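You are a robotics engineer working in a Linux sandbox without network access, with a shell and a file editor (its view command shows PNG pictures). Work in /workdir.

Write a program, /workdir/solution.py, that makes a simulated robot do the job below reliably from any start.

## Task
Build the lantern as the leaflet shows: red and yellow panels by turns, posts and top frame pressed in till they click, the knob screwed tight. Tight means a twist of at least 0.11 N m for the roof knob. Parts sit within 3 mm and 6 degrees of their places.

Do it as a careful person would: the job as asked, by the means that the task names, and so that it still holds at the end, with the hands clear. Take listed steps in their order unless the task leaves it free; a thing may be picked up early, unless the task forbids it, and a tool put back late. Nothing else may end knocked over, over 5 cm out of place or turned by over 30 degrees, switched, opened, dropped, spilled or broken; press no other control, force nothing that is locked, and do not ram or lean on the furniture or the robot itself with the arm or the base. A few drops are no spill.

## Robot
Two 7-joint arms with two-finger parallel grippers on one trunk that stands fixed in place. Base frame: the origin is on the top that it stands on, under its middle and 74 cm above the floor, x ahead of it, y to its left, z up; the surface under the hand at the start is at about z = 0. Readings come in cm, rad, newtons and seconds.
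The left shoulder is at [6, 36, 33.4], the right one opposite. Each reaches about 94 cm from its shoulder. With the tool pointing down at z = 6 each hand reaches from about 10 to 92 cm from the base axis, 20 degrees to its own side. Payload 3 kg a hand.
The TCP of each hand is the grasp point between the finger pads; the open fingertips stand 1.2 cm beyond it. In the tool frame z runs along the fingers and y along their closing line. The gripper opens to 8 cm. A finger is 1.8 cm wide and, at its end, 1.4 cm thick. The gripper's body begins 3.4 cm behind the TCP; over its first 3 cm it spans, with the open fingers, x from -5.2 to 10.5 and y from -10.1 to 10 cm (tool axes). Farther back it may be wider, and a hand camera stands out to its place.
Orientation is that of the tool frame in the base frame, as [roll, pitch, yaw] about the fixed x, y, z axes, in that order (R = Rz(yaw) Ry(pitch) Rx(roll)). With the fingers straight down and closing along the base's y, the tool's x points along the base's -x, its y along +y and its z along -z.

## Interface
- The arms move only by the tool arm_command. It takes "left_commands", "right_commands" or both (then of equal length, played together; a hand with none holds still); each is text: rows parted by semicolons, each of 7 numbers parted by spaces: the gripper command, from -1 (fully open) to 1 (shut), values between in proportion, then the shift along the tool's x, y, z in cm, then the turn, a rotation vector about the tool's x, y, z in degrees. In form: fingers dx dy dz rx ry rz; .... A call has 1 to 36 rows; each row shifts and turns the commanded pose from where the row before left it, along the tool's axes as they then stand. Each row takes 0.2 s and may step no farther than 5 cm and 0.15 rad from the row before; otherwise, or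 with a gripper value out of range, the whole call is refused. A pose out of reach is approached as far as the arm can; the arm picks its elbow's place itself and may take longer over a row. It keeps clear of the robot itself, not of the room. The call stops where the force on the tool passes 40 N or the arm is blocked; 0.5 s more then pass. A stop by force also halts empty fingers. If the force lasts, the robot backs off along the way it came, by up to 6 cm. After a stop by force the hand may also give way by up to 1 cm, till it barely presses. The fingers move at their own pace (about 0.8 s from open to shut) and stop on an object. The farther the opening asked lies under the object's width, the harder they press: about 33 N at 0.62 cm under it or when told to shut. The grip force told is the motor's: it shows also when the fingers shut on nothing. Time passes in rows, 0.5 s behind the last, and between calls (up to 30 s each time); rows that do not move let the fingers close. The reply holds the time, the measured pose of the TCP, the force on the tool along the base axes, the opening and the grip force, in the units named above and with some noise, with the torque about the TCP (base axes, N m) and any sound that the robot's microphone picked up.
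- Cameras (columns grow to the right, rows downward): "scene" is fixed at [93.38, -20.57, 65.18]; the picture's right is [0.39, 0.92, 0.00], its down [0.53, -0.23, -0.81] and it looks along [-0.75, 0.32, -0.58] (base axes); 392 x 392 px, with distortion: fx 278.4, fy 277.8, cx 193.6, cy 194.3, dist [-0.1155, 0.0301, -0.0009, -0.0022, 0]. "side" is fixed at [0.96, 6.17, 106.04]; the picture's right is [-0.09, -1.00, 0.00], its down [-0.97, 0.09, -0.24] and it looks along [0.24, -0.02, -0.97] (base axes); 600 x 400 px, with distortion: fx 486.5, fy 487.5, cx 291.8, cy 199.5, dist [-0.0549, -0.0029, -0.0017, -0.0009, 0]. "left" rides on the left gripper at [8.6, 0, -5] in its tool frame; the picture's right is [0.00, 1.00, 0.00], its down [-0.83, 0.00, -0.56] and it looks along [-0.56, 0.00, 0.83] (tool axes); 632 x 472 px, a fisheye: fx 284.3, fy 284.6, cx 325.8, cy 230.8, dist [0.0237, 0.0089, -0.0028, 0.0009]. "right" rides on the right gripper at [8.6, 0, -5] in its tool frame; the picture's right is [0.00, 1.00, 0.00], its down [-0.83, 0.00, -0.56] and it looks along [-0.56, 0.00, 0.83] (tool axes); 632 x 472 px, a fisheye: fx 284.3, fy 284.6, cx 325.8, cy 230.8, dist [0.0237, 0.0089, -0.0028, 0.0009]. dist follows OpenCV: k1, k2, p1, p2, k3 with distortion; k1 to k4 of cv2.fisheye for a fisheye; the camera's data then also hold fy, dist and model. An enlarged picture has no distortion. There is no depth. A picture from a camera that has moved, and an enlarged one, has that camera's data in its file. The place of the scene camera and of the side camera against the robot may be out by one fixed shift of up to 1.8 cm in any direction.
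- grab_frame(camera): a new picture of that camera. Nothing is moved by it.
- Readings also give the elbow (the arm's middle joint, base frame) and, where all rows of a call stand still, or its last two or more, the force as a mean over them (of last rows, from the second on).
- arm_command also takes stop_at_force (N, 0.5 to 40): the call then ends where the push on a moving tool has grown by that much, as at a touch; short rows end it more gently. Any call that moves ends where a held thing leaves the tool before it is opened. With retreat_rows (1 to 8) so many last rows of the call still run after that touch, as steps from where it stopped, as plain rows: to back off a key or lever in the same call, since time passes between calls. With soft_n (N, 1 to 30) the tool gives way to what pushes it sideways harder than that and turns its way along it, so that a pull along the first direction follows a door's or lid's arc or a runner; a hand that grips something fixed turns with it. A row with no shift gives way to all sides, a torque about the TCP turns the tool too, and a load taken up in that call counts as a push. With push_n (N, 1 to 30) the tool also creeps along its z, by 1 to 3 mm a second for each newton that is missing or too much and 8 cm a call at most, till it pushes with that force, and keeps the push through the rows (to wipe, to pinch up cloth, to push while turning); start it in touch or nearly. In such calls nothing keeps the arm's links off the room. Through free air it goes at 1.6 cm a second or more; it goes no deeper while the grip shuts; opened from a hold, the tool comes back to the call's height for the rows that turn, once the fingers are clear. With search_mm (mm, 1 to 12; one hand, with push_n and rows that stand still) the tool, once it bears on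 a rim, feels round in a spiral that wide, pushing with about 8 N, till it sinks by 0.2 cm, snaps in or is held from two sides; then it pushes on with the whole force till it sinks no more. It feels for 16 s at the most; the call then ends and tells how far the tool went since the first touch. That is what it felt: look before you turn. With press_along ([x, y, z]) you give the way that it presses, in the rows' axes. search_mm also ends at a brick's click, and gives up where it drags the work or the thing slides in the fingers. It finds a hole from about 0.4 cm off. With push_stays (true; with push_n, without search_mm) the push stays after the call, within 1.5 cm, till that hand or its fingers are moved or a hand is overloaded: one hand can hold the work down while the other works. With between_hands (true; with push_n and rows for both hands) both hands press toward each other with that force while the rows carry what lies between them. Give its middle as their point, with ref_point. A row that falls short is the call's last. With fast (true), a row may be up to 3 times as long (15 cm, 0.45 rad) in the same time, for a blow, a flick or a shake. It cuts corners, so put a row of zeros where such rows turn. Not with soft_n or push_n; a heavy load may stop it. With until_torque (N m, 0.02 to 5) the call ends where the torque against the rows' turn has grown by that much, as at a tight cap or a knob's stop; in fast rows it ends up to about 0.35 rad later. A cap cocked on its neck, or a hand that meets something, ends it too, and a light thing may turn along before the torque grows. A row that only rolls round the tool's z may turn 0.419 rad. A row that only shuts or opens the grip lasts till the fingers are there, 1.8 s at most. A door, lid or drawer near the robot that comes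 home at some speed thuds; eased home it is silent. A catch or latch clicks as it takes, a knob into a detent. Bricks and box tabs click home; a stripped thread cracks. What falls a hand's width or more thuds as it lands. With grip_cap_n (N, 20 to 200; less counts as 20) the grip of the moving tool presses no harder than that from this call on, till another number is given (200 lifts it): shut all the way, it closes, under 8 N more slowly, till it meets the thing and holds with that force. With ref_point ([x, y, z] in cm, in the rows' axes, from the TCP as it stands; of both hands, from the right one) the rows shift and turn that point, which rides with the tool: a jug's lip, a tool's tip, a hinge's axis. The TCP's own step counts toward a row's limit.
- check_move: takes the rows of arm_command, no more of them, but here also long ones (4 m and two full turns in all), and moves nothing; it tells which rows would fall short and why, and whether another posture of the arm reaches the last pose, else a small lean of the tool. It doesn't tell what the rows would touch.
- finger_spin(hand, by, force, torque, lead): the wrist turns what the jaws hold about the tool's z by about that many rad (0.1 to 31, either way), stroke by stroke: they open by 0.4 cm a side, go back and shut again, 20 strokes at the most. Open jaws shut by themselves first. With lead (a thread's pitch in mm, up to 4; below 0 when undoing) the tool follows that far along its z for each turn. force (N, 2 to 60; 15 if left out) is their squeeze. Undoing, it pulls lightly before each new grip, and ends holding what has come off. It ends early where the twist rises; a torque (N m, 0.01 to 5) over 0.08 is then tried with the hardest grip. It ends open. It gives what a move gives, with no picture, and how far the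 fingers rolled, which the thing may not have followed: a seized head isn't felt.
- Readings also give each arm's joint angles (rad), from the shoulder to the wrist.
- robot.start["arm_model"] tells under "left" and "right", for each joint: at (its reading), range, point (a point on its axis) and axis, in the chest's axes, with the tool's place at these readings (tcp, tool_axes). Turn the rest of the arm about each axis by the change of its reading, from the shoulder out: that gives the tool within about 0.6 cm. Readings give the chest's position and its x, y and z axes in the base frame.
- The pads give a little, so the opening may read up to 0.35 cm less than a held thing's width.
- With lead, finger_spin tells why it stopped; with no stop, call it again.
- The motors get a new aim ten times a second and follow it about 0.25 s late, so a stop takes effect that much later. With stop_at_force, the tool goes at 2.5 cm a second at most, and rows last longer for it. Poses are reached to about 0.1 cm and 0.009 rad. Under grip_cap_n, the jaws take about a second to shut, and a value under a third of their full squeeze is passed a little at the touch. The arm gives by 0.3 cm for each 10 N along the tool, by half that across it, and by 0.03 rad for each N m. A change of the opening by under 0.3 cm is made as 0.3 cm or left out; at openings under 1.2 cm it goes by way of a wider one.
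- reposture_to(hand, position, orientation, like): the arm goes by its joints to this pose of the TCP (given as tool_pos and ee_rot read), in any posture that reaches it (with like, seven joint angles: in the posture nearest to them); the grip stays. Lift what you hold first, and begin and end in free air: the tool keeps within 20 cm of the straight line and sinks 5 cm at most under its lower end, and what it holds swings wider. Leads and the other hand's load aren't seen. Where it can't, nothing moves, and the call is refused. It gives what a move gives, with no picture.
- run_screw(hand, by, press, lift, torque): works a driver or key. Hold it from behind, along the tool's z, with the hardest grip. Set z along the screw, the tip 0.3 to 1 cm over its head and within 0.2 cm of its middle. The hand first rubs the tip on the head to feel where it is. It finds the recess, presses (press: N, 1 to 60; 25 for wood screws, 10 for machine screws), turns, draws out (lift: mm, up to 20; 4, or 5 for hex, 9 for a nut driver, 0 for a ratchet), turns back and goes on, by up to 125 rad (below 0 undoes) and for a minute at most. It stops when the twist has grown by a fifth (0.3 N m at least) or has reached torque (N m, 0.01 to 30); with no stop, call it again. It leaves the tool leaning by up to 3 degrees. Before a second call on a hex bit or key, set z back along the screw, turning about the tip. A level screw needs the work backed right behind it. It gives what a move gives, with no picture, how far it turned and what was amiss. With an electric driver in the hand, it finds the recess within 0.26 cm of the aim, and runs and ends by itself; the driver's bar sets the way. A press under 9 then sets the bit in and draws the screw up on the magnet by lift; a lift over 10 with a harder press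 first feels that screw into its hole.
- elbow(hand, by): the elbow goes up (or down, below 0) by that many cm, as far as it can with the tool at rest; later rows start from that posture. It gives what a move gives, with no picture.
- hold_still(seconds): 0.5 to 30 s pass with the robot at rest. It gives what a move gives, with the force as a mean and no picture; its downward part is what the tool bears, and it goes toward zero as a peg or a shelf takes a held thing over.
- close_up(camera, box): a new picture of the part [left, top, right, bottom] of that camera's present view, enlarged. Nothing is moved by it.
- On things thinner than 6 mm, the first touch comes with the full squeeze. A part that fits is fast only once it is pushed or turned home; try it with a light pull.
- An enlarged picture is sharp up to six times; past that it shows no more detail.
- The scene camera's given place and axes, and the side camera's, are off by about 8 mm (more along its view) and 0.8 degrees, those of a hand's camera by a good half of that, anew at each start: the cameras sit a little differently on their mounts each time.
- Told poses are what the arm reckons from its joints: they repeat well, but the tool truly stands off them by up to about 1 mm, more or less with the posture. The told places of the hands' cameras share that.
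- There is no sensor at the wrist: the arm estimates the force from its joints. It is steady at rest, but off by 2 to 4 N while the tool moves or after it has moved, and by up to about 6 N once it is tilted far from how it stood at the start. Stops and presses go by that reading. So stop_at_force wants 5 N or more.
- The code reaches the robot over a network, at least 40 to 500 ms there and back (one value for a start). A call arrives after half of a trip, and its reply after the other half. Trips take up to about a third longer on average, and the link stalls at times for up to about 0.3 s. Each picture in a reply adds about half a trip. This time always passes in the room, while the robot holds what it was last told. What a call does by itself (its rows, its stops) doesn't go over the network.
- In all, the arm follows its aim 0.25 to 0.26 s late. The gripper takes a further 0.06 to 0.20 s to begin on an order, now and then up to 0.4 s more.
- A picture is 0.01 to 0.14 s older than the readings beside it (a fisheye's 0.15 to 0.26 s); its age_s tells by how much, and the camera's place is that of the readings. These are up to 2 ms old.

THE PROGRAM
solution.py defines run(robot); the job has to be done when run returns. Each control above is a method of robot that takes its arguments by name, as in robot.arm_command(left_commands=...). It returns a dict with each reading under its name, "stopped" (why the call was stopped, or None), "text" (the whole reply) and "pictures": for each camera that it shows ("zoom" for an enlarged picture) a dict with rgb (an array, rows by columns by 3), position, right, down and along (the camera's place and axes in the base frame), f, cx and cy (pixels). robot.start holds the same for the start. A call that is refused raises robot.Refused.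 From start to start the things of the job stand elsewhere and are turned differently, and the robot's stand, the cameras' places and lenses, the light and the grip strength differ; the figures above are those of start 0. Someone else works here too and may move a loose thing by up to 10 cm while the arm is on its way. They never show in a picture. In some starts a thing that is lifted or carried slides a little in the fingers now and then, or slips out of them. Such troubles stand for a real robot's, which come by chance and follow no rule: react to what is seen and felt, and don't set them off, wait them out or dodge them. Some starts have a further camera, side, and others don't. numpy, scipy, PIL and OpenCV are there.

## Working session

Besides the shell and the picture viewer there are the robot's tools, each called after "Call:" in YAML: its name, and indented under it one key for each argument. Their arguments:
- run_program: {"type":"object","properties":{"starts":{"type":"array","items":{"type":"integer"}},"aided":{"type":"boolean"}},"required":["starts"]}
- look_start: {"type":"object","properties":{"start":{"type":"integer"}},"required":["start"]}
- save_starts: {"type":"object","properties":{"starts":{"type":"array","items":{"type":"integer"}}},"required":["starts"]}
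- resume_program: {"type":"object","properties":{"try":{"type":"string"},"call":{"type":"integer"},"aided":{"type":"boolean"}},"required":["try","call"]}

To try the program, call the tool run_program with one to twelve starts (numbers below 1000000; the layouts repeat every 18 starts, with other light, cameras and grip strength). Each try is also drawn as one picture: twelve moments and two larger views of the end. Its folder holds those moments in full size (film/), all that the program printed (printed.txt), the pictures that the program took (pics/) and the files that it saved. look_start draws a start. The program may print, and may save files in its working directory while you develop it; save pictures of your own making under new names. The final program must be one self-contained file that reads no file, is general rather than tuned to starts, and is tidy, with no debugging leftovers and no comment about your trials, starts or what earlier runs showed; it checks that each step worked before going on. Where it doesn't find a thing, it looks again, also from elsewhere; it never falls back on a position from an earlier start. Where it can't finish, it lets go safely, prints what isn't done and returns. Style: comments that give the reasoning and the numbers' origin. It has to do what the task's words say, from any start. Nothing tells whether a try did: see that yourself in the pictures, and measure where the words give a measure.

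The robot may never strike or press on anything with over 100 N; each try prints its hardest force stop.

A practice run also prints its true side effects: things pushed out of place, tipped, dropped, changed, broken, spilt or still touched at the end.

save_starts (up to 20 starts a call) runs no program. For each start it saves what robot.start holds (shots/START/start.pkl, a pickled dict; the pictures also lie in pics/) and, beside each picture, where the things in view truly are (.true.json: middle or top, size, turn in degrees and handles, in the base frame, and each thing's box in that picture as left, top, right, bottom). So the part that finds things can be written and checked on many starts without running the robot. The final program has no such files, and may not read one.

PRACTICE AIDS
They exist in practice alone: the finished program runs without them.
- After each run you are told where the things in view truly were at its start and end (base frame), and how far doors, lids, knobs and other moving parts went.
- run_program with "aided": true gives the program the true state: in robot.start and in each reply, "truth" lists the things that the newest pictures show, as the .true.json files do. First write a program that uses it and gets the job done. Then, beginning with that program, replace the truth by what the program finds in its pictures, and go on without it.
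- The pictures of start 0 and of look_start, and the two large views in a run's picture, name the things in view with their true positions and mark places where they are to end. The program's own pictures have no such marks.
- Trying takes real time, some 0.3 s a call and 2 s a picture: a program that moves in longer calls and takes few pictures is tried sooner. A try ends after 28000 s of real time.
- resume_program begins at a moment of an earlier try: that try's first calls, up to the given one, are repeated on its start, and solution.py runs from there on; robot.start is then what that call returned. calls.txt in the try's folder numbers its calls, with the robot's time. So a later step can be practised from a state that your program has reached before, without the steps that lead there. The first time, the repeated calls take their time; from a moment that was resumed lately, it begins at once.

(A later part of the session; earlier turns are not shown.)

```bash
cd /workdir; cat > dev/ev.sh <<'E'
# events of panel tipping with context
for d in "$@"; do echo "#### $d"; grep -v "fit#\|truth\|settle\|lean \[" $d/log.txt | sed -n '/===== top frame/,$p' | grep -B${B:-3} -A1 "@\*" | cut -c1-170; done
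E
bash dev/ev.sh runs/048_*
```

```text
#### runs/048_start147
1655       @ arm_ 1457.8 [33.34, -0.42, 17.44] F [0.8, -0.1, -0.8] w 2.11 P[ 0 +1 -2 -5  0  0] seen 012345 B[33.4, -0.4] y-91 t0
1656       @ arm_ 1458.9 [33.38, -0.44, 17.56] F [-0.5, -0.5, -2.2] w 2.11 P[ 0 +1 -2 -5  0  0] seen 012345 B[33.4, -0.4] y-91 t0
1657       @ arm_ 1459.9 [33.35, -0.42, 17.44] F [0.9, 1.2, -1.6] w 2.11 P[ 0 +1 -2 -5  0  0] seen 012345 B[33.4, -0.4] y-91 t0
1659       @* arm_ 1461.5 [33.4, -0.49, 16.26] F [0.0, 0.8, -0.1] w 2.11 P[ 0  0 -2 -5  0  0] seen 012345 B[33.4, -0.4] y-91 t0
1659    ! 1168 arm_command ['stopped in row 1 (left hand): the force on the tool changed by as much as was asked; the commanded pose now li']
--
1962       @ arm_ 1757.0 [33.35, -0.38, 20.47] F [0.3, 0.0, -0.5] w 3.37 P[ 0  0 -2 -5  0  0] seen 012345 B[33.4, -0.4] y-91 t0
1964       @ arm_ 1758.0 [33.35, -0.38, 20.48] F [0.5, 0.4, -0.5] w 2.52 P[ 0  0 -2 -5  0  0] seen 012345 B[33.4, -0.4] y-91 t0
1964  regrip (33.35 -0.38 20.48 t0.2 h-116 y3) 2.52 (33.37 -0.38 18.69 T0.0 y0.0) 0.85
1983       @* arm_ 1767.7 [33.4, -0.38, 19.86] F [-0.3, 2.3, 18.3] w 2.52 P[ 0  0 -3 -5  0  0] seen 012345 B[33.4, -0.4] y-91 t0
1983  stroke 223.407 444.465 False (33.40 -0.38 19.86 t0.5 h150 y139) [-0.11 -0.09 -0.13] [-0.3  2.3 18.3] 2.52
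--
2018       @ arm_ 1791.8 [33.39, -0.38, 20.38] F [-0.8, 1.3, 0.2] w 3.3 P[ 0  0 -3 -5  0  0] seen 012345 B[33.4, -0.4] y-91 t0
2019       @ arm_ 1792.9 [33.41, -0.37, 20.38] F [-1.4, 0.9, 0.1] w 2.45 P[ 0  0 -3 -5  0  0] seen 012345 B[33.4, -0.4] y-91 t0
2019  regrip (33.41 -0.37 20.38 t0.2 h156 y4) 2.45 (33.41 -0.39 18.57 T0.0 y0.0) 0.803
2035       @* arm_ 1800.5 [33.43, -0.41, 20.35] F [-2.4, 1.3, 19.4] w 2.45 P[ 0  0 -4 -5  0  0] seen 012345 B[33.4, -0.4] y-91 t0
2035  stroke 222.891 890.362 False (33.43 -0.41 20.35 t0.9 h162 y141) [-0.03 -0.04 -0.11] [-2.4  1.3 19.4] 2.45
2037       @* arm_ 1802.0 [33.43, -0.39, 20.34] F [-0.1, 0.1, -0.6] w 3.37 P[ 0  0 -5 -5  0  0] seen 012345 B[33.4, -0.4] y-91 t0
2038       @ arm_ 1802.9 [33.28, -0.32, 20.9] F [-0.7, -0.6, -1.7] w 3.37 P[ 0  0 -5 -5  0  0] seen 012345 B[33.4, -0.4] y-91 t0
#### runs/048_start150
1484       @ arm_ 1333.0 [35.7, 0.7, 20.95] F [0.2, -2.3, -0.6] w 3.37 P[ 0  0  0  0  0  0] seen 012345 B[35.9, 0.8] y-86 t0
1486       @ arm_ 1334.1 [35.84, 0.88, 20.39] F [1.4, -1.6, 0.0] w 3.37 P[ 0  0  0  0  0  0] seen 012345 B[35.9, 0.8] y-86 t0
1486       @ arm_ 1335.2 [35.85, 1.0, 20.45] F [1.4, -1.6, 1.2] w 3.37 P[ 0  0  0  0  0  0] seen 012345 B[35.9, 0.8] y-86 t0
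1488       @* arm_ 1336.4 [35.89, 0.88, 20.42] F [2.5, -3.3, 0.6] w 2.48 P[-3  0  0 +5  0  0] seen 012345 B[35.8, 0.8] y-86 t0
1488  regrip (35.89 0.88 20.42 t0.4 h-33 y-165) 2.48 (35.87 0.96 18.62 T0.0 y0.0) 0.636
1508       @* arm_ 1347.9 [35.86, 0.86, 20.33] F [-0.5, -1.2, 2.1] w 2.48 P[-4  0  0 +5  0  0] seen 012345 B[35.9, 0.8] y-86 t0
1508    ! 1053 arm_command ['stopped in row 36 (right hand): the torque grew by the amount asked; the commanded pose is now the measured on']
--
1520       @ arm_ 1360.8 [35.92, 0.84, 20.38] F [0.3, -2.1, 0.9] w 2.52 P[-4  0  0 +5  0  0] seen 012345 B[35.9, 0.8] y-86 t0
1520    ! 1063 arm_command ['stopped in row 7 (right hand): the torque grew by the amount asked; the commanded pose is now the measured one']
1520  stroke 21.658 893.857 True (35.92 0.84 20.38 t0.3 h-168 y175) [ 0.24 -0.18  0.03] [ 0.3 -2.1  0.9] 2.52
1535       @* arm_ 1368.2 [35.81, 0.92, 20.31] F [-3.1, -1.2, 19.2] w 2.52 P[-5  0  0 +5  0  0] seen 012345 B[35.9, 0.8] y-86 t0
1535  stroke 202.494 915.514 False (35.81 0.92 20.31 t1.2 h-32 y-28) [ 0.25 -0.08 -0.09] [-3.1 -1.2 19.2] 2.52
--
1676  regrip (36.01 1.02 20.07 t0.3 h-34 y-164) 2.52 (35.95 1.10 18.31 T0.0 y0.0) 0.7
1702       @ arm_ 1447.2 [35.79, 1.02, 19.47] F [-1.3, -0.2, 22.6] w 2.48 P[-5  0  0 +5  0  0] seen 012345 B[35.9, 0.9] y-86 t0
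1702  stroke 223.693 1785.25 False (35.79 1.02 19.47 t0.8 h-118 y-28) [-0.01  0.02 -0.14] [-1.3 -0.2 22.6] 2.48
1706       @* arm_ 1449.2 [35.8, 1.06, 19.46] F [1.5, -2.7, 0.3] w 3.37 P[-2 +5 +4  0  0  0] seen 012345 B[36.0, 0.9] y-87 t0
1706       @ arm_ 1450.1 [35.79, 0.68, 19.99] F [2.2, -2.9, -1.3] w 3.37 P[-2 +5 +4  0  0  0] seen 012345 B[36.0, 0.9] y-87 t0
--
1709       @ arm_ 1454.2 [35.96, 1.12, 19.98] F [1.4, -3.0, -1.5] w 3.37 P[-2 +5 +4  0  0  0] seen 012345 B[36.0, 0.9] y-87 t0
1709       @ arm_ 1455.3 [36.0, 1.01, 20.08] F [0.0, -1.6, 0.6] w 3.37 P[-2 +5 +4  0  0  0] seen 012345 B[36.0, 0.9] y-87 t0
1710       @ arm_ 1456.4 [36.02, 1.11, 20.1] F [2.2, -2.2, 0.8] w 3.37 P[-2 +5 +4  0  0  0] seen 012345 B[36.0, 0.9] y-87 t0
1711       @* arm_ 1457.4 [36.05, 1.02, 20.01] F [3.0, -3.2, 0.2] w 2.52 P[-2 +5 +5 +2  0  0] seen 012345 B[36.0, 0.9] y-87 t0
1711  regrip (36.05 1.02 20.01 t0.1 h-126 y-164) 2.52 (36.00 1.07 18.26 T0.0 y-0.0) 0.705
--
1726       @ arm_ 1464.5 [35.96, 0.87, 19.45] F [-0.2, -1.2, 0.1] w 2.48 P[-2 +5 +5 +2  0  0] seen 012345 B[35.9, 0.9] y-87 t0
1726    ! 1111 arm_command ['stopped in row 8 (right hand): the torque grew by the amount asked; the commanded pose is now the measured one']
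1726  stroke 6.073 2078.844 True (35.96 0.87 19.45 t0.1 h30 y120) [-0.08 -0.07  0.02] [-0.2 -1.2  0.1] 2.48
1731       @* arm_ 1466.3 [35.94, 0.86, 19.45] F [0.4, -2.1, 1.5] w 2.48 P[-3 +5 +5 +2  0  0] seen 012345 B[35.9, 0.9] y-87 t0
1731    ! 1112 arm_command ['stopped in row 6 (right hand): the torque grew by the amount asked; the commanded pose is now the measured one']
1731  stroke 1.891 2084.917 True (35.94 0.86 19.45 t0.1 h28 y118) [0.02 0.13 0.02] [ 0.4 -2.1  1.5] 2.48
1738       @* arm_ 1469.0 [35.92, 0.86, 19.45] F [1.0, -3.8, 1.5] w 2.48 P[-3 +5 +5 +3  0  0] seen 012345 B[35.9, 0.9] y-86 t0
1738    ! 1113 arm_command ['stopped in row 9 (right hand): the torque grew by the amount asked; the commanded pose is now the measured one']
1738  stroke 8.079 2086.808 True (35.92 0.86 19.45 t0.1 h88 y110) [0.04 0.17 0.  ] [ 1.  -3.8  1.5] 2.48
1771       @ arm_ 1479.3 [35.82, 0.88, 19.43] F [0.8, -1.0, 18.4] w 2.48 P[-3 +5 +5 +3  0  0] seen 012345 B[35.9, 0.9] y-87 t0
1771  stroke 63.999 2094.887 False (35.82 0.88 19.43 t0.4 h-149 y46) [ 0.06  0.26 -0.07] [ 0.8 -1.  18.4] 2.48
1790       @* arm_ 1483.9 [35.77, 0.9, 19.44] F [-2.6, -4.9, 2.2] w 2.48 P[-4 +5 +5 +3  0  0] seen 012345 B[35.9, 0.9] y-86 t0
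1790    ! 1115 arm_command ['stopped in row 14 (right hand): the torque grew by the amount asked; the commanded pose is now the measured on']
--
1803       @ arm_ 1487.0 [35.77, 0.91, 19.44] F [-0.1, -2.8, 0.3] w 2.48 P[-4 +5 +5 +3  0  0] seen 012345 B[35.9, 0.9] y-86 t0
1803    ! 1116 arm_command ['stopped in row 9 (right hand): the torque grew by the amount asked; the commanded pose is now the measured one']
1803  stroke 8.021 2176.877 True (35.77 0.91 19.44 t0.2 h-154 y20) [ 0.24 -0.09 -0.15] [-0.1 -2.8  0.3] 2.48
1810       @* arm_ 1488.9 [35.75, 0.9, 19.44] F [3.8, -1.7, 0.6] w 2.48 P[-4 +5 +5 +4  0 +2] seen 012345 B[35.9, 0.9] y-86 t0
1810    ! 1117 arm_command ['stopped in row 7 (right hand): the torque grew by the amount asked; the commanded pose is now the measured one']
--
1819       @ arm_ 1491.3 [35.73, 0.91, 19.44] F [0.9, -2.0, 0.2] w 2.48 P[-4 +5 +5 +4  0 +2] seen 012345 B[35.8, 0.9] y-85 t0
1819    ! 1118 arm_command ['stopped in row 7 (right hand): the torque grew by the amount asked; the commanded pose is now the measured one']
1819  stroke 4.927 2188.393 True (35.73 0.91 19.44 t0.4 h-173 y11) [ 0.17 -0.13 -0.22] [ 0.9 -2.   0.2] 2.48
1829       @* arm_ 1494.1 [35.74, 0.95, 19.44] F [-1.2, -3.5, 15.5] w 2.48 P[-4 +5 +5 +4  0 +3] seen 012345 B[35.9, 0.9] y-86 t0
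1829  pulled (35.74 0.95 19.44 t0.1 h87 y-3) [-0.03  0.08  0.02] [-1.2 -3.5 15.5] 2.48
#### runs/048_start153
1226       @ arm_ 1140.0 [27.57, 5.87, 16.23] F [-0.5, 3.8, 1.6] w 2.11 P[-1 -1  0 +1  0 -1] seen 012345 B[27.5, 5.8] y-89 t0
1226    ! 806 arm_command ['stopped in row 1 (left hand): the force on the tool changed by as much as was asked; the commanded pose now li']
1226  touch 0.078 [0. 0.] [0.069 0.008] [-0.5  3.8  1.6]
1229       @* arm_ 1141.5 [27.72, 5.71, 15.62] F [-0.6, 5.2, 4.7] w 2.11 P[-1  0  0  0  0  0] seen 012345 B[27.7, 5.8] y-89 t0
1229    ! 807 arm_command ['heard: snap', 'stopped in row 1 (left hand): the force on the tool changed by as much as was asked; the commanded pose now li']
--
1367       @ arm_ 1249.0 [27.8, 5.71, 18.18] F [-1.9, 3.7, 1.1] w 2.89 P[-1  0  0  0  0  0] seen 012345 B[27.7, 5.8] y-89 t0
1367    ! 896 arm_command ['stopped in row 1 (left hand): the force on the tool changed by as much as was asked; the commanded pose now li']
1367  touch -0.123 [0. 0.] [-0.023  0.041] [-1.9  3.7  1.1]
1370       @* arm_ 1250.2 [27.8, 5.71, 18.17] F [-2.1, 4.0, 0.8] w 4.19 P[-2  0  0  0  0  0] seen 012345 B[27.7, 5.8] y-89 t0
1372       @ arm_ 1252.1 [27.81, 5.64, 21.2] F [-1.6, 4.3, -1.7] w 4.19 P[-2  0  0  0  0  0] seen 012345 B[27.7, 5.8] y-89 t0
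--
1574       @ arm_ 1438.2 [27.72, 5.86, 20.78] F [-2.7, 4.1, 0.1] w 2.48 P[-2  0  0  0  0  0] seen 012345 B[27.7, 5.8] y-89 t0
1575       @ arm_ 1439.3 [27.69, 5.88, 20.8] F [0.4, 2.3, -0.9] w 2.48 P[-2  0  0  0  0  0] seen 012345 B[27.7, 5.8] y-89 t0
1577       @ arm_ 1440.5 [27.67, 5.89, 20.92] F [-3.3, 3.3, 1.5] w 2.48 P[-2  0  0  0  0  0] seen 012345 B[27.7, 5.8] y-89 t0
1578       @* arm_ 1441.8 [27.75, 5.93, 20.15] F [-3.6, 3.5, -8.5] w 2.48 P[+2 -1  0 -4 +1 -2] seen 012345 B[27.7, 5.9] y-90 t0
1578    ! 1023 arm_command ['stopped in row 1 (left hand): the force on the tool changed by as much as was asked; the commanded pose now li']
1578  touch 0.069 [0.127 0.127] [0.037 0.057] [-3.6  3.5 -8.5]
1582       @* arm_ 1443.8 [27.67, 5.96, 20.11] F [-2.6, 2.3, 5.5] w 2.48 P[+2 +4  0 -5 -5 -2] seen 012345 B[27.7, 5.9] y-90 t0
1582  pushed (27.67 5.96 20.11 t0.5 h-160 y16) (27.62 6.07 18.84 T0.3 y75.9) (27.75 5.83 18.81 T0.1 y76.0) [-2.6  2.3  5.5]
1584       @* arm_ 1445.8 [27.68, 5.96, 20.11] F [-1.9, 2.9, -0.1] w 3.38 P[+3 +4  0 -5 -5 -2] seen 012345 B[27.7, 5.9] y-90 t0
1585       @ arm_ 1446.8 [27.67, 6.0, 21.33] F [-1.1, 2.7, -0.7] w 3.38 P[+3 +4  0 -5 -5 -2] seen 012345 B[27.7, 5.9] y-90 t0
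--
1588       @ arm_ 1452.6 [27.61, 6.04, 20.59] F [-3.2, 2.0, -0.6] w 3.38 P[+3 +4  0 -5 -5 -2] seen 012345 B[27.7, 5.9] y-90 t0
1589       @ arm_ 1453.7 [27.61, 5.99, 20.61] F [-1.9, 2.2, -1.8] w 2.5 P[+3 +4  0 -5 -5 -2] seen 012345 B[27.7, 5.9] y-89 t0
1589  regrip (27.61 5.99 20.61 t0.4 h127 y13) 2.5 (27.65 6.07 18.80 T0.0 y0.0) 0.857
1607       @* arm_ 1462.7 [27.7, 5.91, 20.23] F [-1.7, 7.5, 20.5] w 2.48 P[+3 +5  0 -5 -5 -2] seen 012345 B[27.7, 5.9] y-90 t0
1607  stroke 223.579 0.0 False (27.70 5.91 20.23 t0.8 h-173 y149) [-0.32 -0.24  0.06] [-1.7  7.5 20.5] 2.48
1609       @* arm_ 1464.3 [27.7, 5.92, 20.22] F [-2.7, 2.9, 1.4] w 3.38 P[+3 +5  0 -5 -5 -3] seen 012345 B[27.7, 5.9] y-90 t0
1610       @ arm_ 1465.2 [27.57, 6.06, 20.97] F [-1.1, 3.2, -0.6] w 3.38 P[+3 +5  0 -5 -5 -3] seen 012345 B[27.7, 5.9] y-90 t0
--
1616       @ arm_ 1474.0 [27.72, 5.95, 20.57] F [-3.4, 2.2, 0.2] w 3.38 P[+3 +5  0 -5 -5 -3] seen 012345 B[27.7, 5.9] y-90 t0
1617       @ arm_ 1475.1 [27.73, 5.94, 20.55] F [-1.9, 3.6, -0.5] w 2.48 P[+3 +5  0 -5 -5 -3] seen 012345 B[27.7, 5.9] y-89 t0
1617  regrip (27.73 5.94 20.55 t0.4 h3 y-2) 2.48 (27.74 5.98 18.75 T0.0 y-0.0) 0.812
1634       @* arm_ 1482.4 [27.67, 5.94, 20.24] F [-1.5, 5.8, 15.6] w 2.48 P[+4 +5  0 -5 -5 -3] seen 012345 B[27.7, 5.9] y-90 t0
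1634  stroke 208.9 223.579 False (27.67 5.94 20.24 t0.2 h59 y149) [-0.17 -0.05  0.02] [-1.5  5.8 15.6] 2.48
--
1638       @ arm_ 1487.9 [27.62, 6.02, 21.02] F [-4.3, 4.0, -1.0] w 3.38 P[+4 +5  0 -5 -5 -3] seen 012345 B[27.7, 5.9] y-90 t0
1640       @ arm_ 1489.3 [27.59, 6.01, 20.49] F [-1.4, 3.1, -1.2] w 3.38 P[+4 +5  0 -5 -5 -3] seen 012345 B[27.7, 5.9] y-90 t0
1641       @ arm_ 1490.4 [27.73, 6.05, 20.4] F [-1.9, 5.5, 0.2] w 3.38 P[+4 +5  0 -5 -5 -3] seen 012345 B[27.7, 5.9] y-90 t0
1642       @* arm_ 1491.5 [27.74, 5.97, 20.45] F [-2.2, 1.7, -0.3] w 2.48 P[+4 +5  0 -5 -5 -4] seen 012345 B[27.7, 5.9] y-90 t0
1642  regrip (27.74 5.97 20.45 t0.2 h159 y0) 2.48 (27.69 6.03 18.68 T0.0 y0.0) 0.831
1660       @ arm_ 1499.2 [27.68, 5.97, 20.2] F [-4.7, 7.3, 20.6] w 2.48 P[+4 +5  0 -5 -5 -4] seen 012345 B[27.7, 5.9] y-90 t0
1660  stroke 210.974 432.479 False (27.68 5.97 20.20 t0.6 h-179 y149) [-0.48 -0.38  0.13] [-4.7  7.3 20.6] 2.48
1662       @* arm_ 1500.8 [27.68, 5.97, 20.2] F [-1.5, 5.0, 1.3] w 3.38 P[+5 +5  0 -5 -5 -4] seen 012345 B[27.7, 5.9] y-90 t0
1663       @ arm_ 1501.7 [27.69, 6.1, 20.8] F [0.3, 4.9, -1.5] w 3.38 P[+5 +5  0 -5 -5 -4] seen 012345 B[27.7, 5.9] y-90 t0
--
1668       @ arm_ 1510.5 [27.7, 6.05, 20.47] F [-1.3, 3.7, 1.7] w 3.38 P[+5 +5  0 -5 -5 -4] seen 012345 B[27.7, 5.9] y-90 t0
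1670       @ arm_ 1511.8 [27.71, 5.96, 20.49] F [-2.1, 0.9, 2.0] w 2.46 P[+5 +5  0 -5 -5 -4] seen 012345 B[27.7, 5.9] y-90 t0
1670  regrip (27.71 5.96 20.49 t0.2 h90 y-0) 2.46 (27.68 6.05 18.62 T0.0 y0.0) 0.846
1698       @* arm_ 1521.2 [27.74, 5.92, 20.41] F [-4.7, 7.0, 21.6] w 2.46 P[+5 +5  0 -5 -5 -5] seen 012345 B[27.7, 5.9] y-90 t0
1698  stroke 209.187 643.453 False (27.74 5.92 20.41 t0.2 h129 y151) [-0.49 -0.19  0.05] [-4.7  7.  21.6] 2.46
#### runs/048_start155
 974    ! 676 arm_command ['heard: snap']
 976       @ hold 954.3 [36.39, 5.48, 15.78] F [-7.0, 7.8, 30.1] w 2.11 P[ 0  0  0  0  0  0] seen 012345 B[36.4, 5.5] y-88 t0
 976  pressed -0.306 [ 0.066 -0.038] [-7.   7.8 30.1] 7
 979       @* arm_ 956.5 [36.37, 5.54, 15.8] F [-0.2, 0.6, -0.9] w 3.41 P[ 0  0  0 +1  0  0] seen 012345 B[36.3, 5.6] y-88 t0
 980       @ arm_ 958.3 [36.34, 5.45, 17.66] F [-1.0, 0.6, 1.1] w 3.41 P[ 0  0  0 +1  0  0] seen 012345 B[36.3, 5.6] y-88 t0
--
1243       @ arm_ 1187.3 [36.36, 5.51, 20.68] F [-1.0, 2.7, 2.7] w 3.31 P[ 0  0  0 +1  0  0] seen 012345 B[36.3, 5.6] y-88 t0
1244       @ arm_ 1188.2 [36.41, 5.45, 20.5] F [-1.3, 0.7, 1.4] w 3.31 P[ 0  0  0 +1  0  0] seen 012345 B[36.3, 5.6] y-88 t0
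1244       @ arm_ 1189.2 [36.43, 5.5, 20.66] F [-1.9, 1.0, 0.4] w 3.31 P[ 0  0  0 +1  0  0] seen 012345 B[36.3, 5.6] y-88 t0
1246       @* arm_ 1190.1 [36.4, 5.59, 20.66] F [-2.9, 3.2, 0.9] w 2.52 P[ 0  0  0  0  0  0] seen 012345 B[36.3, 5.6] y-88 t0
1246  regrip (36.40 5.59 20.66 t0.1 h40 y23) 2.52 (36.40 5.51 18.81 T0.0 y0.0) 0.812
--
1642       @ arm_ 1381.6 [36.47, 5.39, 20.11] F [-0.1, -0.5, 0.0] w 3.32 P[ 0  0  0  0  0  0] seen 012345 B[36.5, 5.5] y-87 t0
1643       @ arm_ 1382.6 [36.43, 5.48, 20.07] F [-1.5, 2.3, -0.4] w 2.5 P[ 0  0  0  0  0  0] seen 012345 B[36.5, 5.5] y-87 t0
1643  regrip (36.43 5.48 20.07 t0.3 h84 y14) 2.5 (36.47 5.41 18.22 T0.0 y0.0) 0.703
1657       @* arm_ 1389.2 [36.41, 5.56, 20.05] F [0.9, 1.9, 1.4] w 2.5 P[ 0  0  0 +1  0  0] seen 012345 B[36.4, 5.5] y-87 t0
1657    ! 922 arm_command ['stopped in row 23 (left hand): the torque grew by the amount asked; the commanded pose is now the measured one']
1657  stroke 34.904 2152.422 True (36.41 5.56 20.05 t2.3 h-8 y-21) [0.16 0.18 0.17] [0.9 1.9 1.4] 2.5
1661       @* arm_ 1391.0 [36.4, 5.59, 20.05] F [0.6, 1.1, -0.1] w 2.5 P[ 0  0  0 +2  0  0] seen 012345 B[36.4, 5.6] y-86 t0
1661    ! 923 arm_command ['stopped in row 6 (left hand): the torque grew by the amount asked; the commanded pose is now the measured one']
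--
1667       @ arm_ 1393.7 [36.32, 5.67, 20.05] F [-3.1, 3.3, 1.8] w 2.47 P[ 0  0  0 +2  0  0] seen 012345 B[36.4, 5.6] y-85 t0
1667    ! 924 arm_command ['stopped in row 9 (left hand): the torque grew by the amount asked; the commanded pose is now the measured one']
1667  stroke 7.907 2190.42 True (36.32 5.67 20.05 t1.4 h-16 y-32) [-0.1   0.03  0.28] [-3.1  3.3  1.8] 2.47
1671       @* arm_ 1395.4 [36.28, 5.69, 20.05] F [-3.1, 2.8, 1.5] w 2.47 P[ 0  0  0 +3  0  0] seen 012345 B[36.4, 5.6] y-85 t0
1671    ! 925 arm_command ['stopped in row 6 (left hand): the torque grew by the amount asked; the commanded pose is now the measured one']
```

```bash
cd /workdir && grep -v "truth\|settle\|lean \[" runs/048_start153/log.txt | sed -n '/^15[0-9][0-9] gripped knob/,/pushed/p' | cut -c1-170 | tail -50; for r in runs/047_* runs/048_*; do echo $r; grep -v "@" $r/log.txt | sed -n '/===== knob/,$p' | grep "touch\|pressed\|framed" | cut -c1-130 | tail -12; done
```

```text
1515 gripped knob 2.48 [ 0.01  -0.    -0.133]
1522       @ arm_ 1400.4 [27.81, 5.78, 22.59] F [-2.5, 3.4, 1.3] w 2.48 P[-2  0  0  0  0  0] seen 012345 B[27.7, 5.8] y-89 t0
1522 travel left (27.62 5.83 22.70 t0.1 h-52 y16) [-0.19   0.051  0.106 -0.007 -0.    -0.003] None via z26
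1524       @ hold 1401.6 [27.81, 5.77, 22.61] F [-2.7, 3.3, 1.4] w 2.48 P[-2  0  0  0  0  0] seen 012345 B[27.7, 5.8] y-89 t0
1525   fit#105 knob framed (27.79 5.85 21.29 T0.4 y76.1) step [-0.01  0.08  0.01] [0.1 0.  0. ] share 0.81 n42 dbt [0.08 0.02 0.05]
1526   fit#106 lantern  (27.70 5.83 0.01 T0.1 y31.0) step [ 0.08 -0.07 -0.06] [-0.   0.1  0. ] share 0.88 n123 dbt [0.04 0.04 0.03]
1528       @ arm_ 1404.1 [27.77, 5.72, 20.93] F [-1.4, 2.9, 0.1] w 2.48 P[-2  0  0  0  0  0] seen 012345 B[27.7, 5.8] y-89 t0
1529       @ arm_ 1405.2 [27.71, 5.77, 20.92] F [-2.5, 4.2, 0.8] w 2.48 P[-2  0  0  0  0  0] seen 012345 B[27.7, 5.8] y-89 t0
1531       @ arm_ 1406.4 [27.74, 5.77, 20.83] F [-2.4, 3.5, -0.7] w 2.48 P[-2  0  0  0  0  0] seen 012345 B[27.7, 5.8] y-89 t0
1532       @ arm_ 1407.5 [27.74, 5.73, 20.98] F [-2.6, 2.1, -0.1] w 2.48 P[-2  0  0  0  0  0] seen 012345 B[27.7, 5.8] y-89 t0
1534       @ arm_ 1408.9 [27.74, 5.77, 20.39] F [-4.5, 3.7, 1.5] w 2.48 P[-2  0  0  0  0  0] seen 012345 B[27.7, 5.8] y-89 t0
1534    ! 995 arm_command ['stopped in row 1 (left hand): the force on the tool changed by as much as was asked; the commanded pose now li']
1534  touch 0.249 [0. 0.] [-0.008  0.009] [-4.5  3.7  1.5]
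1535       @ arm_ 1409.8 [27.74, 5.76, 21.49] F [-3.1, 5.5, -3.2] w 2.48 P[-2  0  0  0  0  0] seen 012345 B[27.7, 5.8] y-89 t0
1536       @ arm_ 1411.2 [27.73, 5.75, 22.66] F [-2.5, 2.8, -3.2] w 2.48 P[-2  0  0  0  0  0] seen 012345 B[27.7, 5.8] y-89 t0
1538       @ hold 1412.5 [27.73, 5.76, 22.64] F [-2.5, 2.9, -3.2] w 2.48 P[-2  0  0  0  0  0] seen 012345 B[27.7, 5.8] y-89 t0
1539   fit#107 knob framed (27.72 5.89 21.33 T0.3 y76.1) step [-0.04  0.05 -0.01] [0.1 0.  0. ] share 0.85 n44 dbt [0.08 0.02 0.05]
1548       @ arm_ 1419.3 [49.53, -6.88, 37.99] F [2.3, -1.7, 1.6] w 2.37 P[-2  0  0  0  0  0] seen 012345 B[27.7, 5.8] y-89 t0
1548 travel right (49.48 -6.82 38.00 t65.0 h-30 y-30) [-0.05   0.062  0.012  0.005 -0.001  0.004] None via z38
1549       @ hold 1420.5 [49.52, -6.87, 38.0] F [2.1, -1.8, 1.6] w 2.37 P[-2  0  0  0  0  0] seen 012345 B[27.7, 5.8] y-89 t0
1552       @ arm_ 1422.4 [49.52, -6.88, 37.99] F [2.1, -1.8, 1.6] w 2.37 P[-2  0  0  0  0  0] seen 012345 B[27.7, 5.8] y-89 t0
1556       @ repo 1425.7 [14.02, -75.99, 38.02] F [1.0, -2.7, -1.9] w 2.37 P[-2  0  0  0  0  0] seen 012345 B[27.7, 5.8] y-89 t0
1556   fit#108 knob framed (27.66 5.87 21.37 T0.5 y76.1) step [ 0.02  0.05 -0.05] [ 0.1  0.2 -0. ] share 0.64 n51 dbt [0.06 0.02 0.04]
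1557   fit#109 knob framed (27.58 5.84 21.40 T2.1 y76.2) step [ 0.07  0.04 -0.08] [ 0.1  1.8 -0.1] share 0.69 n55 dbt [0.07 0.02 0.05]
1557   fit#110 knob framed (27.49 5.77 20.33 T1.6 y76.1) step [ 0.15 -0.   -0.51] [-0.   1.3 -0. ] share 0.22 n23 dbt [0.1  0.03 0.06]
1558   fit#111 lantern  (27.72 5.81 -0.00 T0.1 y31.0) step [ 0.01 -0.03 -0.01] [-0.  0.  0.] share 0.90 n125 dbt [0.04 0.04 0.03]
1560       @ arm_ 1428.1 [27.75, 5.71, 20.88] F [-2.0, 2.8, 0.7] w 2.48 P[-2  0  0  0  0  0] seen 012345 B[27.7, 5.8] y-89 t0
1562       @ arm_ 1429.2 [27.81, 5.77, 20.8] F [-0.9, 2.3, -1.8] w 2.48 P[-2  0  0  0  0  0] seen 012345 B[27.7, 5.8] y-89 t0
1563       @ arm_ 1430.3 [27.84, 5.66, 20.85] F [-2.8, 2.8, 1.8] w 2.48 P[-2  0  0  0  0  0] seen 012345 B[27.7, 5.8] y-89 t0
1565       @ arm_ 1431.5 [27.77, 5.68, 20.84] F [-1.8, 3.9, 0.4] w 2.48 P[-2  0  0  0  0  0] seen 012345 B[27.7, 5.8] y-89 t0
1566       @ arm_ 1432.7 [27.83, 5.81, 20.87] F [-0.9, 3.0, -1.6] w 2.48 P[-2  0  0  0  0  0] seen 012345 B[27.7, 5.8] y-89 t0
1568       @ arm_ 1434.0 [27.79, 5.79, 20.43] F [-0.6, 4.3, 0.0] w 2.48 P[-2  0  0  0  0  0] seen 012345 B[27.7, 5.8] y-89 t0
1568    ! 1016 arm_command ['stopped in row 1 (left hand): the force on the tool changed by as much as was asked; the commanded pose now li']
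1568  touch 0.349 [0. 0.] [-0.016  0.071] [-0.6  4.3  0. ]
1570       @ arm_ 1434.9 [27.76, 5.83, 21.47] F [-1.1, 4.3, -2.4] w 2.48 P[-2  0  0  0  0  0] seen 012345 B[27.7, 5.8] y-89 t0
1571       @ arm_ 1435.9 [27.81, 5.8, 20.78] F [-1.3, 4.8, 2.0] w 2.48 P[-2  0  0  0  0  0] seen 012345 B[27.7, 5.8] y-89 t0
1572       @ arm_ 1437.1 [27.67, 5.87, 20.9] F [-2.5, 4.1, -1.9] w 2.48 P[-2  0  0  0  0  0] seen 012345 B[27.7, 5.8] y-89 t0
1574       @ arm_ 1438.2 [27.72, 5.86, 20.78] F [-2.7, 4.1, 0.1] w 2.48 P[-2  0  0  0  0  0] seen 012345 B[27.7, 5.8] y-89 t0
1575       @ arm_ 1439.3 [27.69, 5.88, 20.8] F [0.4, 2.3, -0.9] w 2.48 P[-2  0  0  0  0  0] seen 012345 B[27.7, 5.8] y-89 t0
1577       @ arm_ 1440.5 [27.67, 5.89, 20.92] F [-3.3, 3.3, 1.5] w 2.48 P[-2  0  0  0  0  0] seen 012345 B[27.7, 5.8] y-89 t0
1578       @* arm_ 1441.8 [27.75, 5.93, 20.15] F [-3.6, 3.5, -8.5] w 2.48 P[+2 -1  0 -4 +1 -2] seen 012345 B[27.7, 5.9] y-90 t0
1578    ! 1023 arm_command ['stopped in row 1 (left hand): the force on the tool changed by as much as was asked; the commanded pose now li']
1578  touch 0.069 [0.127 0.127] [0.037 0.057] [-3.6  3.5 -8.5]
1582       @* arm_ 1443.8 [27.67, 5.96, 20.11] F [-2.6, 2.3, 5.5] w 2.48 P[+2 +4  0 -5 -5 -2] seen 012345 B[27.7, 5.9] y-90 t0
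1582  pushed (27.67 5.96 20.11 t0.5 h-160 y16) (27.62 6.07 18.84 T0.3 y75.9) (27.75 5.83 18.81 T0.1 y76.0) [-2.6  2.3  5.5]
runs/047_start144
1443   fit#92 knob framed (16.97 -21.51 1.88 t90.0 h-100 y80) step [0.02 0.08 0.  ] [ 0.  -0.   4.6] share 0.94 n126 dbt [0.02 0.0
1498   fit#94 knob framed (39.95 53.93 3.17 T20.4 y179.0) step [ 0.01 -0.02  0.02] [ 0.  -0.  -0.1] share 0.09 n4 dbt [0.09 0.05 0
1523   fit#95 knob framed (39.85 53.92 3.19 T20.4 y179.0) step [ 0.09 -0.01  0.09] [ 0.  -0.  -0.2] share 0.41 n37 dbt [0.07 0.05 
1523   fit#96 knob framed (39.71 53.91 3.27 T20.4 y179.6) step [ 0.23 -0.02  0.16] [ 0.   0.1 -2.1] share 0.43 n37 dbt [0.11 0.05 
1523   fit#97 knob framed (39.99 53.63 2.68 T15.2 y177.3) step [ 0.61 -0.05 -0.79] [0.1 6.5 7. ] share 0.27 n24 dbt [0.13 0.04 0.0
1528  touch -0.087 [0. 0.] [-0.036  0.047] [-1.   0.8  0.9]
1549   fit#98 knob framed (40.04 53.72 0.00 T0.1 y-4.6) step [-0.05 -0.05  0.  ] [-0.1  0.  -0. ] share 0.93 n85 dbt [0.03 0.02 0.
1572   fit#100 knob framed (31.24 5.08 21.40 T0.2 y-46.4) step [-0.06 -0.09 -0.  ] [-0.1  0.  -0. ] share 0.76 n42 dbt [0.08 0.02 
1584   fit#101 knob framed (31.13 5.06 21.45 T0.3 y-46.4) step [ 0.05 -0.08 -0.05] [-0.   0.3 -0. ] share 0.57 n51 dbt [0.06 0.02 
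1584   fit#102 knob framed (31.05 5.04 21.49 T1.8 y-46.4) step [ 0.09 -0.08 -0.09] [-0.   1.7 -0. ] share 0.62 n54 dbt [0.08 0.02 
1585   fit#103 knob framed (32.18 5.36 20.92 T1.9 y-46.4) step [-0.94 -0.04 -1.02] [-0. -2. -0.] share 0.24 n27 dbt [0.11 0.03 0.0
1592  touch 0.058 [0. 0.] [-0.08   0.071] [-3.3 -1.2  2.1]
runs/047_start147
1101   fit#87 knob framed (22.08 -25.82 1.88 t90.0 h-112 y68) step [0.02 0.   0.  ] [-0.  0.  1.] share 0.96 n128 dbt [0.03 0.02 0
1172   fit#89 knob framed (39.91 47.89 2.61 T19.9 y-165.7) step [ 0.03 -0.07  0.03] [ 0.1 -0.  -0.1] share 0.09 n4 dbt [0.09 0.05 
1205   fit#90 knob framed (39.93 47.91 2.60 T20.0 y-165.7) step [ 0.01 -0.07  0.02] [ 0.1 -0.2 -0.2] share 0.46 n36 dbt [0.09 0.03
1205   fit#91 knob framed (39.87 47.86 2.80 T20.9 y-165.0) step [ 0.22 -0.12 -0.02] [ 0.1 -1.  -2.5] share 0.53 n43 dbt [0.1  0.03
1205   fit#92 knob framed (39.97 47.77 2.43 T21.6 y-166.7) step [ 1.19 -0.07 -0.66] [ 0.1 -1.6  3.2] share 0.51 n43 dbt [0.11 0.04
1214  touch 0.185 [0. 0.] [-0.019 -0.011] [ 1.4  2.8 -1.5]
1235   fit#93 knob framed (40.12 47.83 -0.01 T0.1 y-7.0) step [ 0.01  0.01 -0.01] [-0.1 -0.  -0. ] share 0.98 n90 dbt [0.03 0.02 0
1257   fit#95 knob framed (33.37 -0.46 21.27 T0.4 y-32.3) step [-0.05 -0.03 -0.02] [ 0.  -0.1  0. ] share 0.70 n32 dbt [0.07 0.02 
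1266   fit#96 knob framed (33.39 -0.37 21.31 T0.4 y-32.3) step [ 0.04 -0.03 -0.06] [ 0.  -0.2  0. ] share 0.64 n51 dbt [0.06 0.02 
1266   fit#97 knob framed (33.39 -0.37 21.35 T1.0 y-32.3) step [ 0.06 -0.03 -0.1 ] [ 0. -1.  0.] share 0.71 n58 dbt [0.07 0.02 0.0
1266   fit#98 knob framed (33.22 -0.83 20.02 T0.7 y-32.3) step [-0.49 -0.05 -0.28] [ 0.   0.6 -0. ] share 0.19 n21 dbt [0.1  0.03 
1273  touch 0.072 [0. 0.] [0.019 0.068] [-1.6  1.6 -3. ]
runs/047_start150
1114   fit#87 knob framed (20.98 -25.67 1.87 t90.0 h129 y-51) step [ 0.04 -0.11 -0.01] [0.  0.  1.4] share 0.96 n134 dbt [0.02 0.0
1156   fit#89 knob framed (40.04 -47.98 2.68 T10.2 y165.4) step [-0.07 -0.01 -0.07] [ 0.  -0.  -0.1] share 0.19 n13 dbt [0.09 0.04
1180   fit#90 knob framed (40.00 -47.97 2.69 T10.2 y165.3) step [-0.12 -0.01 -0.06] [-0.  -0.   0.1] share 0.37 n38 dbt [0.06 0.04
1180   fit#91 knob framed (39.97 -47.97 2.72 T10.3 y164.4) step [-0.15 -0.02 -0.07] [-0.   0.1  1.2] share 0.34 n36 dbt [0.08 0.03
1180   fit#92 knob framed (40.03 -47.98 2.71 T12.2 y165.1) step [-0.95 -0.01 -1.33] [0.  2.  0.4] share 0.36 n37 dbt [0.09 0.04 0.
1188  touch -0.088 [0. 0.] [-0.002  0.021] [0.5 0.8 1.4]
1214   fit#93 knob framed (39.85 -48.33 -0.01 T0.2 y1.5) step [-0.04 -0.   -0.01] [ 0.1  0.1 -0. ] share 0.96 n88 dbt [0.04 0.02 0
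1235   fit#95 knob framed (35.77 0.50 21.38 T0.1 y-40.1) step [0.02 0.05 0.01] [ 0.  -0.1  0. ] share 0.82 n41 dbt [0.07 0.02 0.05
1246  touch 0.013 [0. 0.] [-0.033 -0.042] [ 2.7 -1.7  2.2]
runs/047_start153
1503   fit#102 knob framed (41.27 54.48 1.20 t89.9 h26 y-154) step [-0.11 -0.09 -0.08] [ 0.  -0.1  2. ] share 0.31 n44 dbt [0.04 0
1503   fit#103 knob framed (40.17 54.01 -0.03 T0.1 y-4.3) step [-0.02 -0.04 -0.03] [ 0.1  0.1 -0. ] share 0.90 n82 dbt [0.03 0.02 
1534   fit#105 knob framed (28.12 5.81 21.32 T0.4 y76.8) step [ 0.11 -0.    0.21] [-0.  -0.3  0. ] share 0.73 n46 dbt [0.07 0.02 0
1552   fit#106 knob framed (28.08 5.81 21.32 T0.3 y76.8) step [ 0.06 -0.01  0.21] [ 0.  -0.1  0. ] share 0.67 n63 dbt [0.07 0.02 0
1552   fit#107 knob framed (27.91 5.77 21.22 T2.7 y76.8) step [-0.05 -0.02  0.31] [-0.  -2.5  0. ] share 0.78 n70 dbt [0.08 0.02 0
1552   fit#108 knob framed (27.89 5.76 21.21 T2.8 y76.8) step [-0.01 -0.02 -1.18] [ 0.  -2.6  0. ] share 0.78 n71 dbt [0.09 0.02 0
1559  touch 0.244 [0. 0.] [-0.007  0.015] [-0.5  4.7 -0.7]
1563   fit#110 knob framed (27.64 5.75 21.23 T0.4 y76.4) step [0.   0.02 0.08] [-0.   0.2 -0. ] share 0.92 n58 dbt [0.07 0.02 0.04
1583   fit#111 knob framed (27.63 5.75 21.23 T0.4 y76.4) step [-0.    0.02  0.08] [ 0.   0.1 -0. ] share 0.71 n77 dbt [0.06 0.02 0
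1583   fit#112 knob framed (27.60 5.74 21.18 T1.5 y76.4) step [-0.08  0.01  0.13] [ 0.   1.5 -0.1] share 0.75 n79 dbt [0.08 0.02 0
1583   fit#113 knob framed (27.11 5.64 19.87 T0.7 y76.0) step [-0.49 -0.03 -0.08] [ 0.  -0.6  0.4] share 0.26 n25 dbt [0.15 0.03 0
1593  touch -0.016 [0. 0.] [ 0.027 -0.058] [-2.   1.9  1.7]
runs/047_start155
1012   fit#87 knob framed (39.97 29.90 0.57 T0.1 y7.0) step [ 0.08 -0.07 -0.03] [ 0.1 -0.  -0. ] share 0.96 n88 dbt [0.04 0.01 0.0
1034   fit#89 knob framed (36.37 5.44 21.37 T0.4 y47.7) step [-0.04  0.03  0.  ] [ 0.  -0.2  0. ] share 0.77 n44 dbt [0.07 0.02 0.
1047   fit#90 knob framed (36.32 5.55 21.45 T0.5 y47.7) step [ 0.07  0.02 -0.08] [ 0. -0.  0.] share 0.47 n50 dbt [0.06 0.02 0.04]
1047   fit#91 knob framed (36.32 5.58 21.51 T1.1 y47.7) step [ 0.13  0.03 -0.14] [ 0.  -1.2  0. ] share 0.42 n45 dbt [0.07 0.02 0.
1047   fit#92 knob framed (36.76 4.01 20.14 T0.5 y47.8) step [-1.51 -0.03 -0.28] [-0.  -0.4 -0. ] share 0.22 n26 dbt [0.1  0.03 0.
1057  touch 0.414 [0. 0.] [-0.    -0.028] [-0.1  1.2 -0.8]
1062   fit#94 knob framed (36.49 5.43 21.24 T0.3 y47.7) step [-0.03  0.03 -0.02] [0.  0.2 0. ] share 0.76 n41 dbt [0.07 0.02 0.05]
1081   fit#95 knob framed (36.46 5.50 21.31 T0.3 y47.7) step [ 0.05  0.02 -0.09] [0.  0.2 0. ] share 0.51 n52 dbt [0.06 0.02 0.04]
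1081   fit#96 knob framed (36.44 5.59 21.35 T1.5 y47.6) step [ 0.12  0.02 -0.13] [0.  1.3 0.1] share 0.53 n55 dbt [0.07 0.02 0.06]
1081   fit#97 knob framed (36.51 5.35 21.14 T1.7 y47.6) step [-0.18  0.02 -1.42] [0.1 1.6 0.1] share 0.39 n43 dbt [0.11 0.02 0.07]
1094  touch 0.25 [0. 0.] [-0.023  0.076] [-1.1  1.9  0.4]
1099  touch 0.08 [0.127 0.127] [-0.025 -0.053] [0.3 0.5 0.3]
runs/047_start161
1307   fit#116 knob framed (16.60 -30.91 1.90 t90.2 h-148 y32) step [ 0.06 -0.14  0.02] [ 0.1 -0.1  4.3] share 0.93 n134 dbt [0.02
1337   fit#118 knob framed (45.98 -50.95 2.73 T10.0 y165.1) step [-0.05  0.02 -0.04] [-0.  -0.1 -0.1] share 0.21 n12 dbt [0.09 0.0
1370   fit#119 knob framed (45.97 -50.97 2.74 T10.2 y165.2) step [-0.06  0.04 -0.04] [-0.   0.1 -0.2] share 0.28 n26 dbt [0.06 0.0
1370   fit#120 knob framed (45.99 -50.96 2.79 T12.9 y167.7) step [-0.14  0.05 -0.08] [ 0.   2.7 -3.2] share 0.40 n41 dbt [0.08 0.0
1370   fit#121 knob framed (45.97 -50.92 2.89 T12.3 y166.3) step [-0.88  0.03 -1.5 ] [-0.   2.2 -1.5] share 0.38 n40 dbt [0.1  0.0
1379  touch -0.052 [0. 0.] [ 0.016 -0.016] [ 1.2 -2.7  0.7]
1404   fit#122 knob framed (46.04 -50.78 -0.00 T0.1 y-8.2) step [ 0.03 -0.   -0.  ] [ 0.1 -0.  -0. ] share 1.00 n83 dbt [0.02 0.03
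1429   fit#124 knob framed (27.91 -5.51 21.19 T0.1 y170.8) step [0.02 0.06 0.02] [ 0.  -0.2 -0. ] share 0.88 n49 dbt [0.07 0.02 0.
1437  touch -0.035 [0. 0.] [-0.101  0.046] [ 1.5 -1.9  1.5]
runs/048_start147
1809  touch -0.34 [0. 0.] [ 0.019 -0.024] [ 0.8  1.8 -1.5]
1827   fit#137 knob framed (39.92 47.88 0.01 T0.0 y-2.1) step [-0.03  0.    0.01] [-0. -0. -0.] share 0.99 n91 dbt [0.03 0.02 0.06
1856   fit#139 knob framed (33.32 -0.45 21.13 T0.1 y28.8) step [-0.02  0.02  0.02] [ 0.  -0.1 -0. ] share 0.70 n35 dbt [0.08 0.02 
1868   fit#140 knob framed (33.35 -0.46 21.15 T0.1 y28.8) step [ 0.01  0.02 -0.  ] [-0.  -0.1 -0. ] share 0.59 n54 dbt [0.07 0.02 
1868   fit#141 knob framed (33.33 -0.45 21.16 T0.7 y28.8) step [ 0.01  0.02 -0.  ] [ 0.  -0.8 -0. ] share 0.59 n54 dbt [0.09 0.02 
1868   fit#142 knob framed (33.09 -0.38 19.97 T1.9 y28.8) step [-0.34  0.02 -0.32] [-0.   1.7 -0. ] share 0.25 n27 dbt [0.13 0.03 
1875  touch 0.289 [0. 0.] [ 0.004 -0.025] [ 2.2  0.7 -1.4]
1880   fit#144 knob framed (33.26 -0.45 21.33 T0.1 y28.5) step [-0.01  0.03  0.02] [-0.  -0.1  0. ] share 0.72 n36 dbt [0.08 0.02 
1892   fit#145 knob framed (33.29 -0.44 21.35 T0.1 y28.5) step [0.01 0.01 0.01] [0. 0. 0.] share 0.59 n54 dbt [0.07 0.02 0.04]
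1892   fit#146 knob framed (33.31 -0.45 21.36 T0.5 y28.5) step [ 0.02  0.01 -0.  ] [ 0.   0.5 -0. ] share 0.59 n54 dbt [0.09 0.02 
1892   fit#147 knob framed (33.35 -0.46 20.28 T4.3 y28.6) step [-0.14  0.01 -0.42] [ 0.   4.3 -0. ] share 0.20 n22 dbt [0.14 0.03 
1903  touch 0.036 [0. 0.] [0.087 0.07 ] [ 1.8  4.6 -0.3]
runs/048_start150
1253   fit#89 knob framed (20.12 -26.17 1.94 t89.9 h129 y-51) step [-0.01  0.04  0.06] [0. 0. 4.] share 0.96 n130 dbt [0.03 0.01 0
1294   fit#91 knob framed (39.95 -48.00 2.59 T9.8 y180.0) step [-0.05 -0.01 -0.06] [ 0.  -0.1  0.1] share 0.16 n7 dbt [0.11 0.04 0
1323   fit#92 knob framed (39.85 -47.97 2.61 T9.8 y-179.9) step [-0.15 -0.01 -0.03] [ 0.  -0.1 -0. ] share 0.24 n20 dbt [0.08 0.05
1323   fit#93 knob framed (39.77 -47.86 2.84 T11.0 y173.9) step [-0.33 -0.08 -0.2 ] [0.  0.5 7.4] share 0.35 n32 dbt [0.08 0.04 0.
1323   fit#94 knob framed (39.81 -47.96 2.42 T9.9 y178.8) step [-0.74 -0.02 -1.2 ] [ 0.  -0.   1.6] share 0.30 n28 dbt [0.15 0.04 
1329  touch -0.205 [0. 0.] [-0.014  0.012] [ 1.4 -0.2  1.6]
1349   fit#95 knob framed (40.02 -47.65 -0.01 T0.1 y6.8) step [-0.06  0.01 -0.01] [-0.1  0.1  0. ] share 0.96 n88 dbt [0.04 0.02 0
1375   fit#97 knob framed (35.98 0.71 21.44 T0.3 y153.5) step [-0.   -0.09  0.02] [-0.  0.  0.] share 0.65 n31 dbt [0.08 0.02 0.05
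1392   fit#98 knob framed (36.02 0.72 21.46 T0.3 y153.5) step [ 0.03 -0.08  0.  ] [ 0. -0.  0.] share 0.44 n41 dbt [0.07 0.02 0.05
1392   fit#99 knob framed (36.08 0.73 21.51 T0.4 y153.2) step [ 0.07 -0.07 -0.04] [-0.   0.7  0.3] share 0.46 n42 dbt [0.1  0.02 0
1392   fit#100 knob framed (35.91 0.69 21.41 T2.7 y152.8) step [ 0.03 -0.09 -1.44] [ 0.1 -2.4  0.7] share 0.50 n49 dbt [0.1  0.02 
1399  touch -0.031 [0. 0.] [0.037 0.108] [ 1.4 -3.5  2.3]
runs/048_start153
1474   fit#101 knob framed (31.02 53.97 3.13 T15.3 y-153.5) step [-0.18 -0.02 -0.21] [-0.   5.1  4.9] share 0.31 n34 dbt [0.08 0.0
1474   fit#102 knob framed (31.03 54.00 3.08 T15.3 y-151.3) step [-1.   -0.01 -1.4 ] [-0.   5.3  2. ] share 0.44 n44 dbt [0.08 0.0
1477  touch -0.071 [0. 0.] [-0.051  0.016] [-1.7  2.2  0.2]
1496   fit#103 knob framed (30.98 53.76 -0.01 T0.2 y-0.4) step [-0.04 -0.01 -0.01] [ 0.1  0.1 -0. ] share 0.94 n82 dbt [0.02 0.02 
1525   fit#105 knob framed (27.79 5.85 21.29 T0.4 y76.1) step [-0.01  0.08  0.01] [0.1 0.  0. ] share 0.81 n42 dbt [0.08 0.02 0.05
1534  touch 0.249 [0. 0.] [-0.008  0.009] [-4.5  3.7  1.5]
1539   fit#107 knob framed (27.72 5.89 21.33 T0.3 y76.1) step [-0.04  0.05 -0.01] [0.1 0.  0. ] share 0.85 n44 dbt [0.08 0.02 0.05
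1556   fit#108 knob framed (27.66 5.87 21.37 T0.5 y76.1) step [ 0.02  0.05 -0.05] [ 0.1  0.2 -0. ] share 0.64 n51 dbt [0.06 0.02 0
1557   fit#109 knob framed (27.58 5.84 21.40 T2.1 y76.2) step [ 0.07  0.04 -0.08] [ 0.1  1.8 -0.1] share 0.69 n55 dbt [0.07 0.02 0
1557   fit#110 knob framed (27.49 5.77 20.33 T1.6 y76.1) step [ 0.15 -0.   -0.51] [-0.   1.3 -0. ] share 0.22 n23 dbt [0.1  0.03 0
1568  touch 0.349 [0. 0.] [-0.016  0.071] [-0.6  4.3  0. ]
1578  touch 0.069 [0.127 0.127] [0.037 0.057] [-3.6  3.5 -8.5]
runs/048_start155
1084   fit#81 knob framed (17.45 -8.89 1.25 t89.9 h4 y-176) step [-0.07  0.1  -0.03] [ 0.  -0.1 -0.8] share 0.91 n111 dbt [0.02 0.
1166   fit#83 knob framed (40.03 29.95 3.45 T20.0 y-164.9) step [-0.02 -0.04 -0.03] [ 0.  -0.1  0.1] share 0.98 n42 dbt [0.08 0.02
1170  touch -0.125 [0. 0.] [ 0.037 -0.002] [-1.7  2.7 -2.2]
1197   fit#84 knob framed (39.94 29.95 0.58 T0.1 y-5.4) step [ 0.05 -0.04 -0.02] [-0.  -0.1 -0. ] share 0.98 n90 dbt [0.04 0.01 0.
1224   fit#86 knob framed (36.40 5.51 21.35 T0.1 y152.2) step [-0.05 -0.02  0.  ] [-0.  -0.2 -0. ] share 0.80 n45 dbt [0.07 0.02 0
1231  touch -0.024 [0. 0.] [-0.084  0.024] [-0.8  1.   0.5]
```

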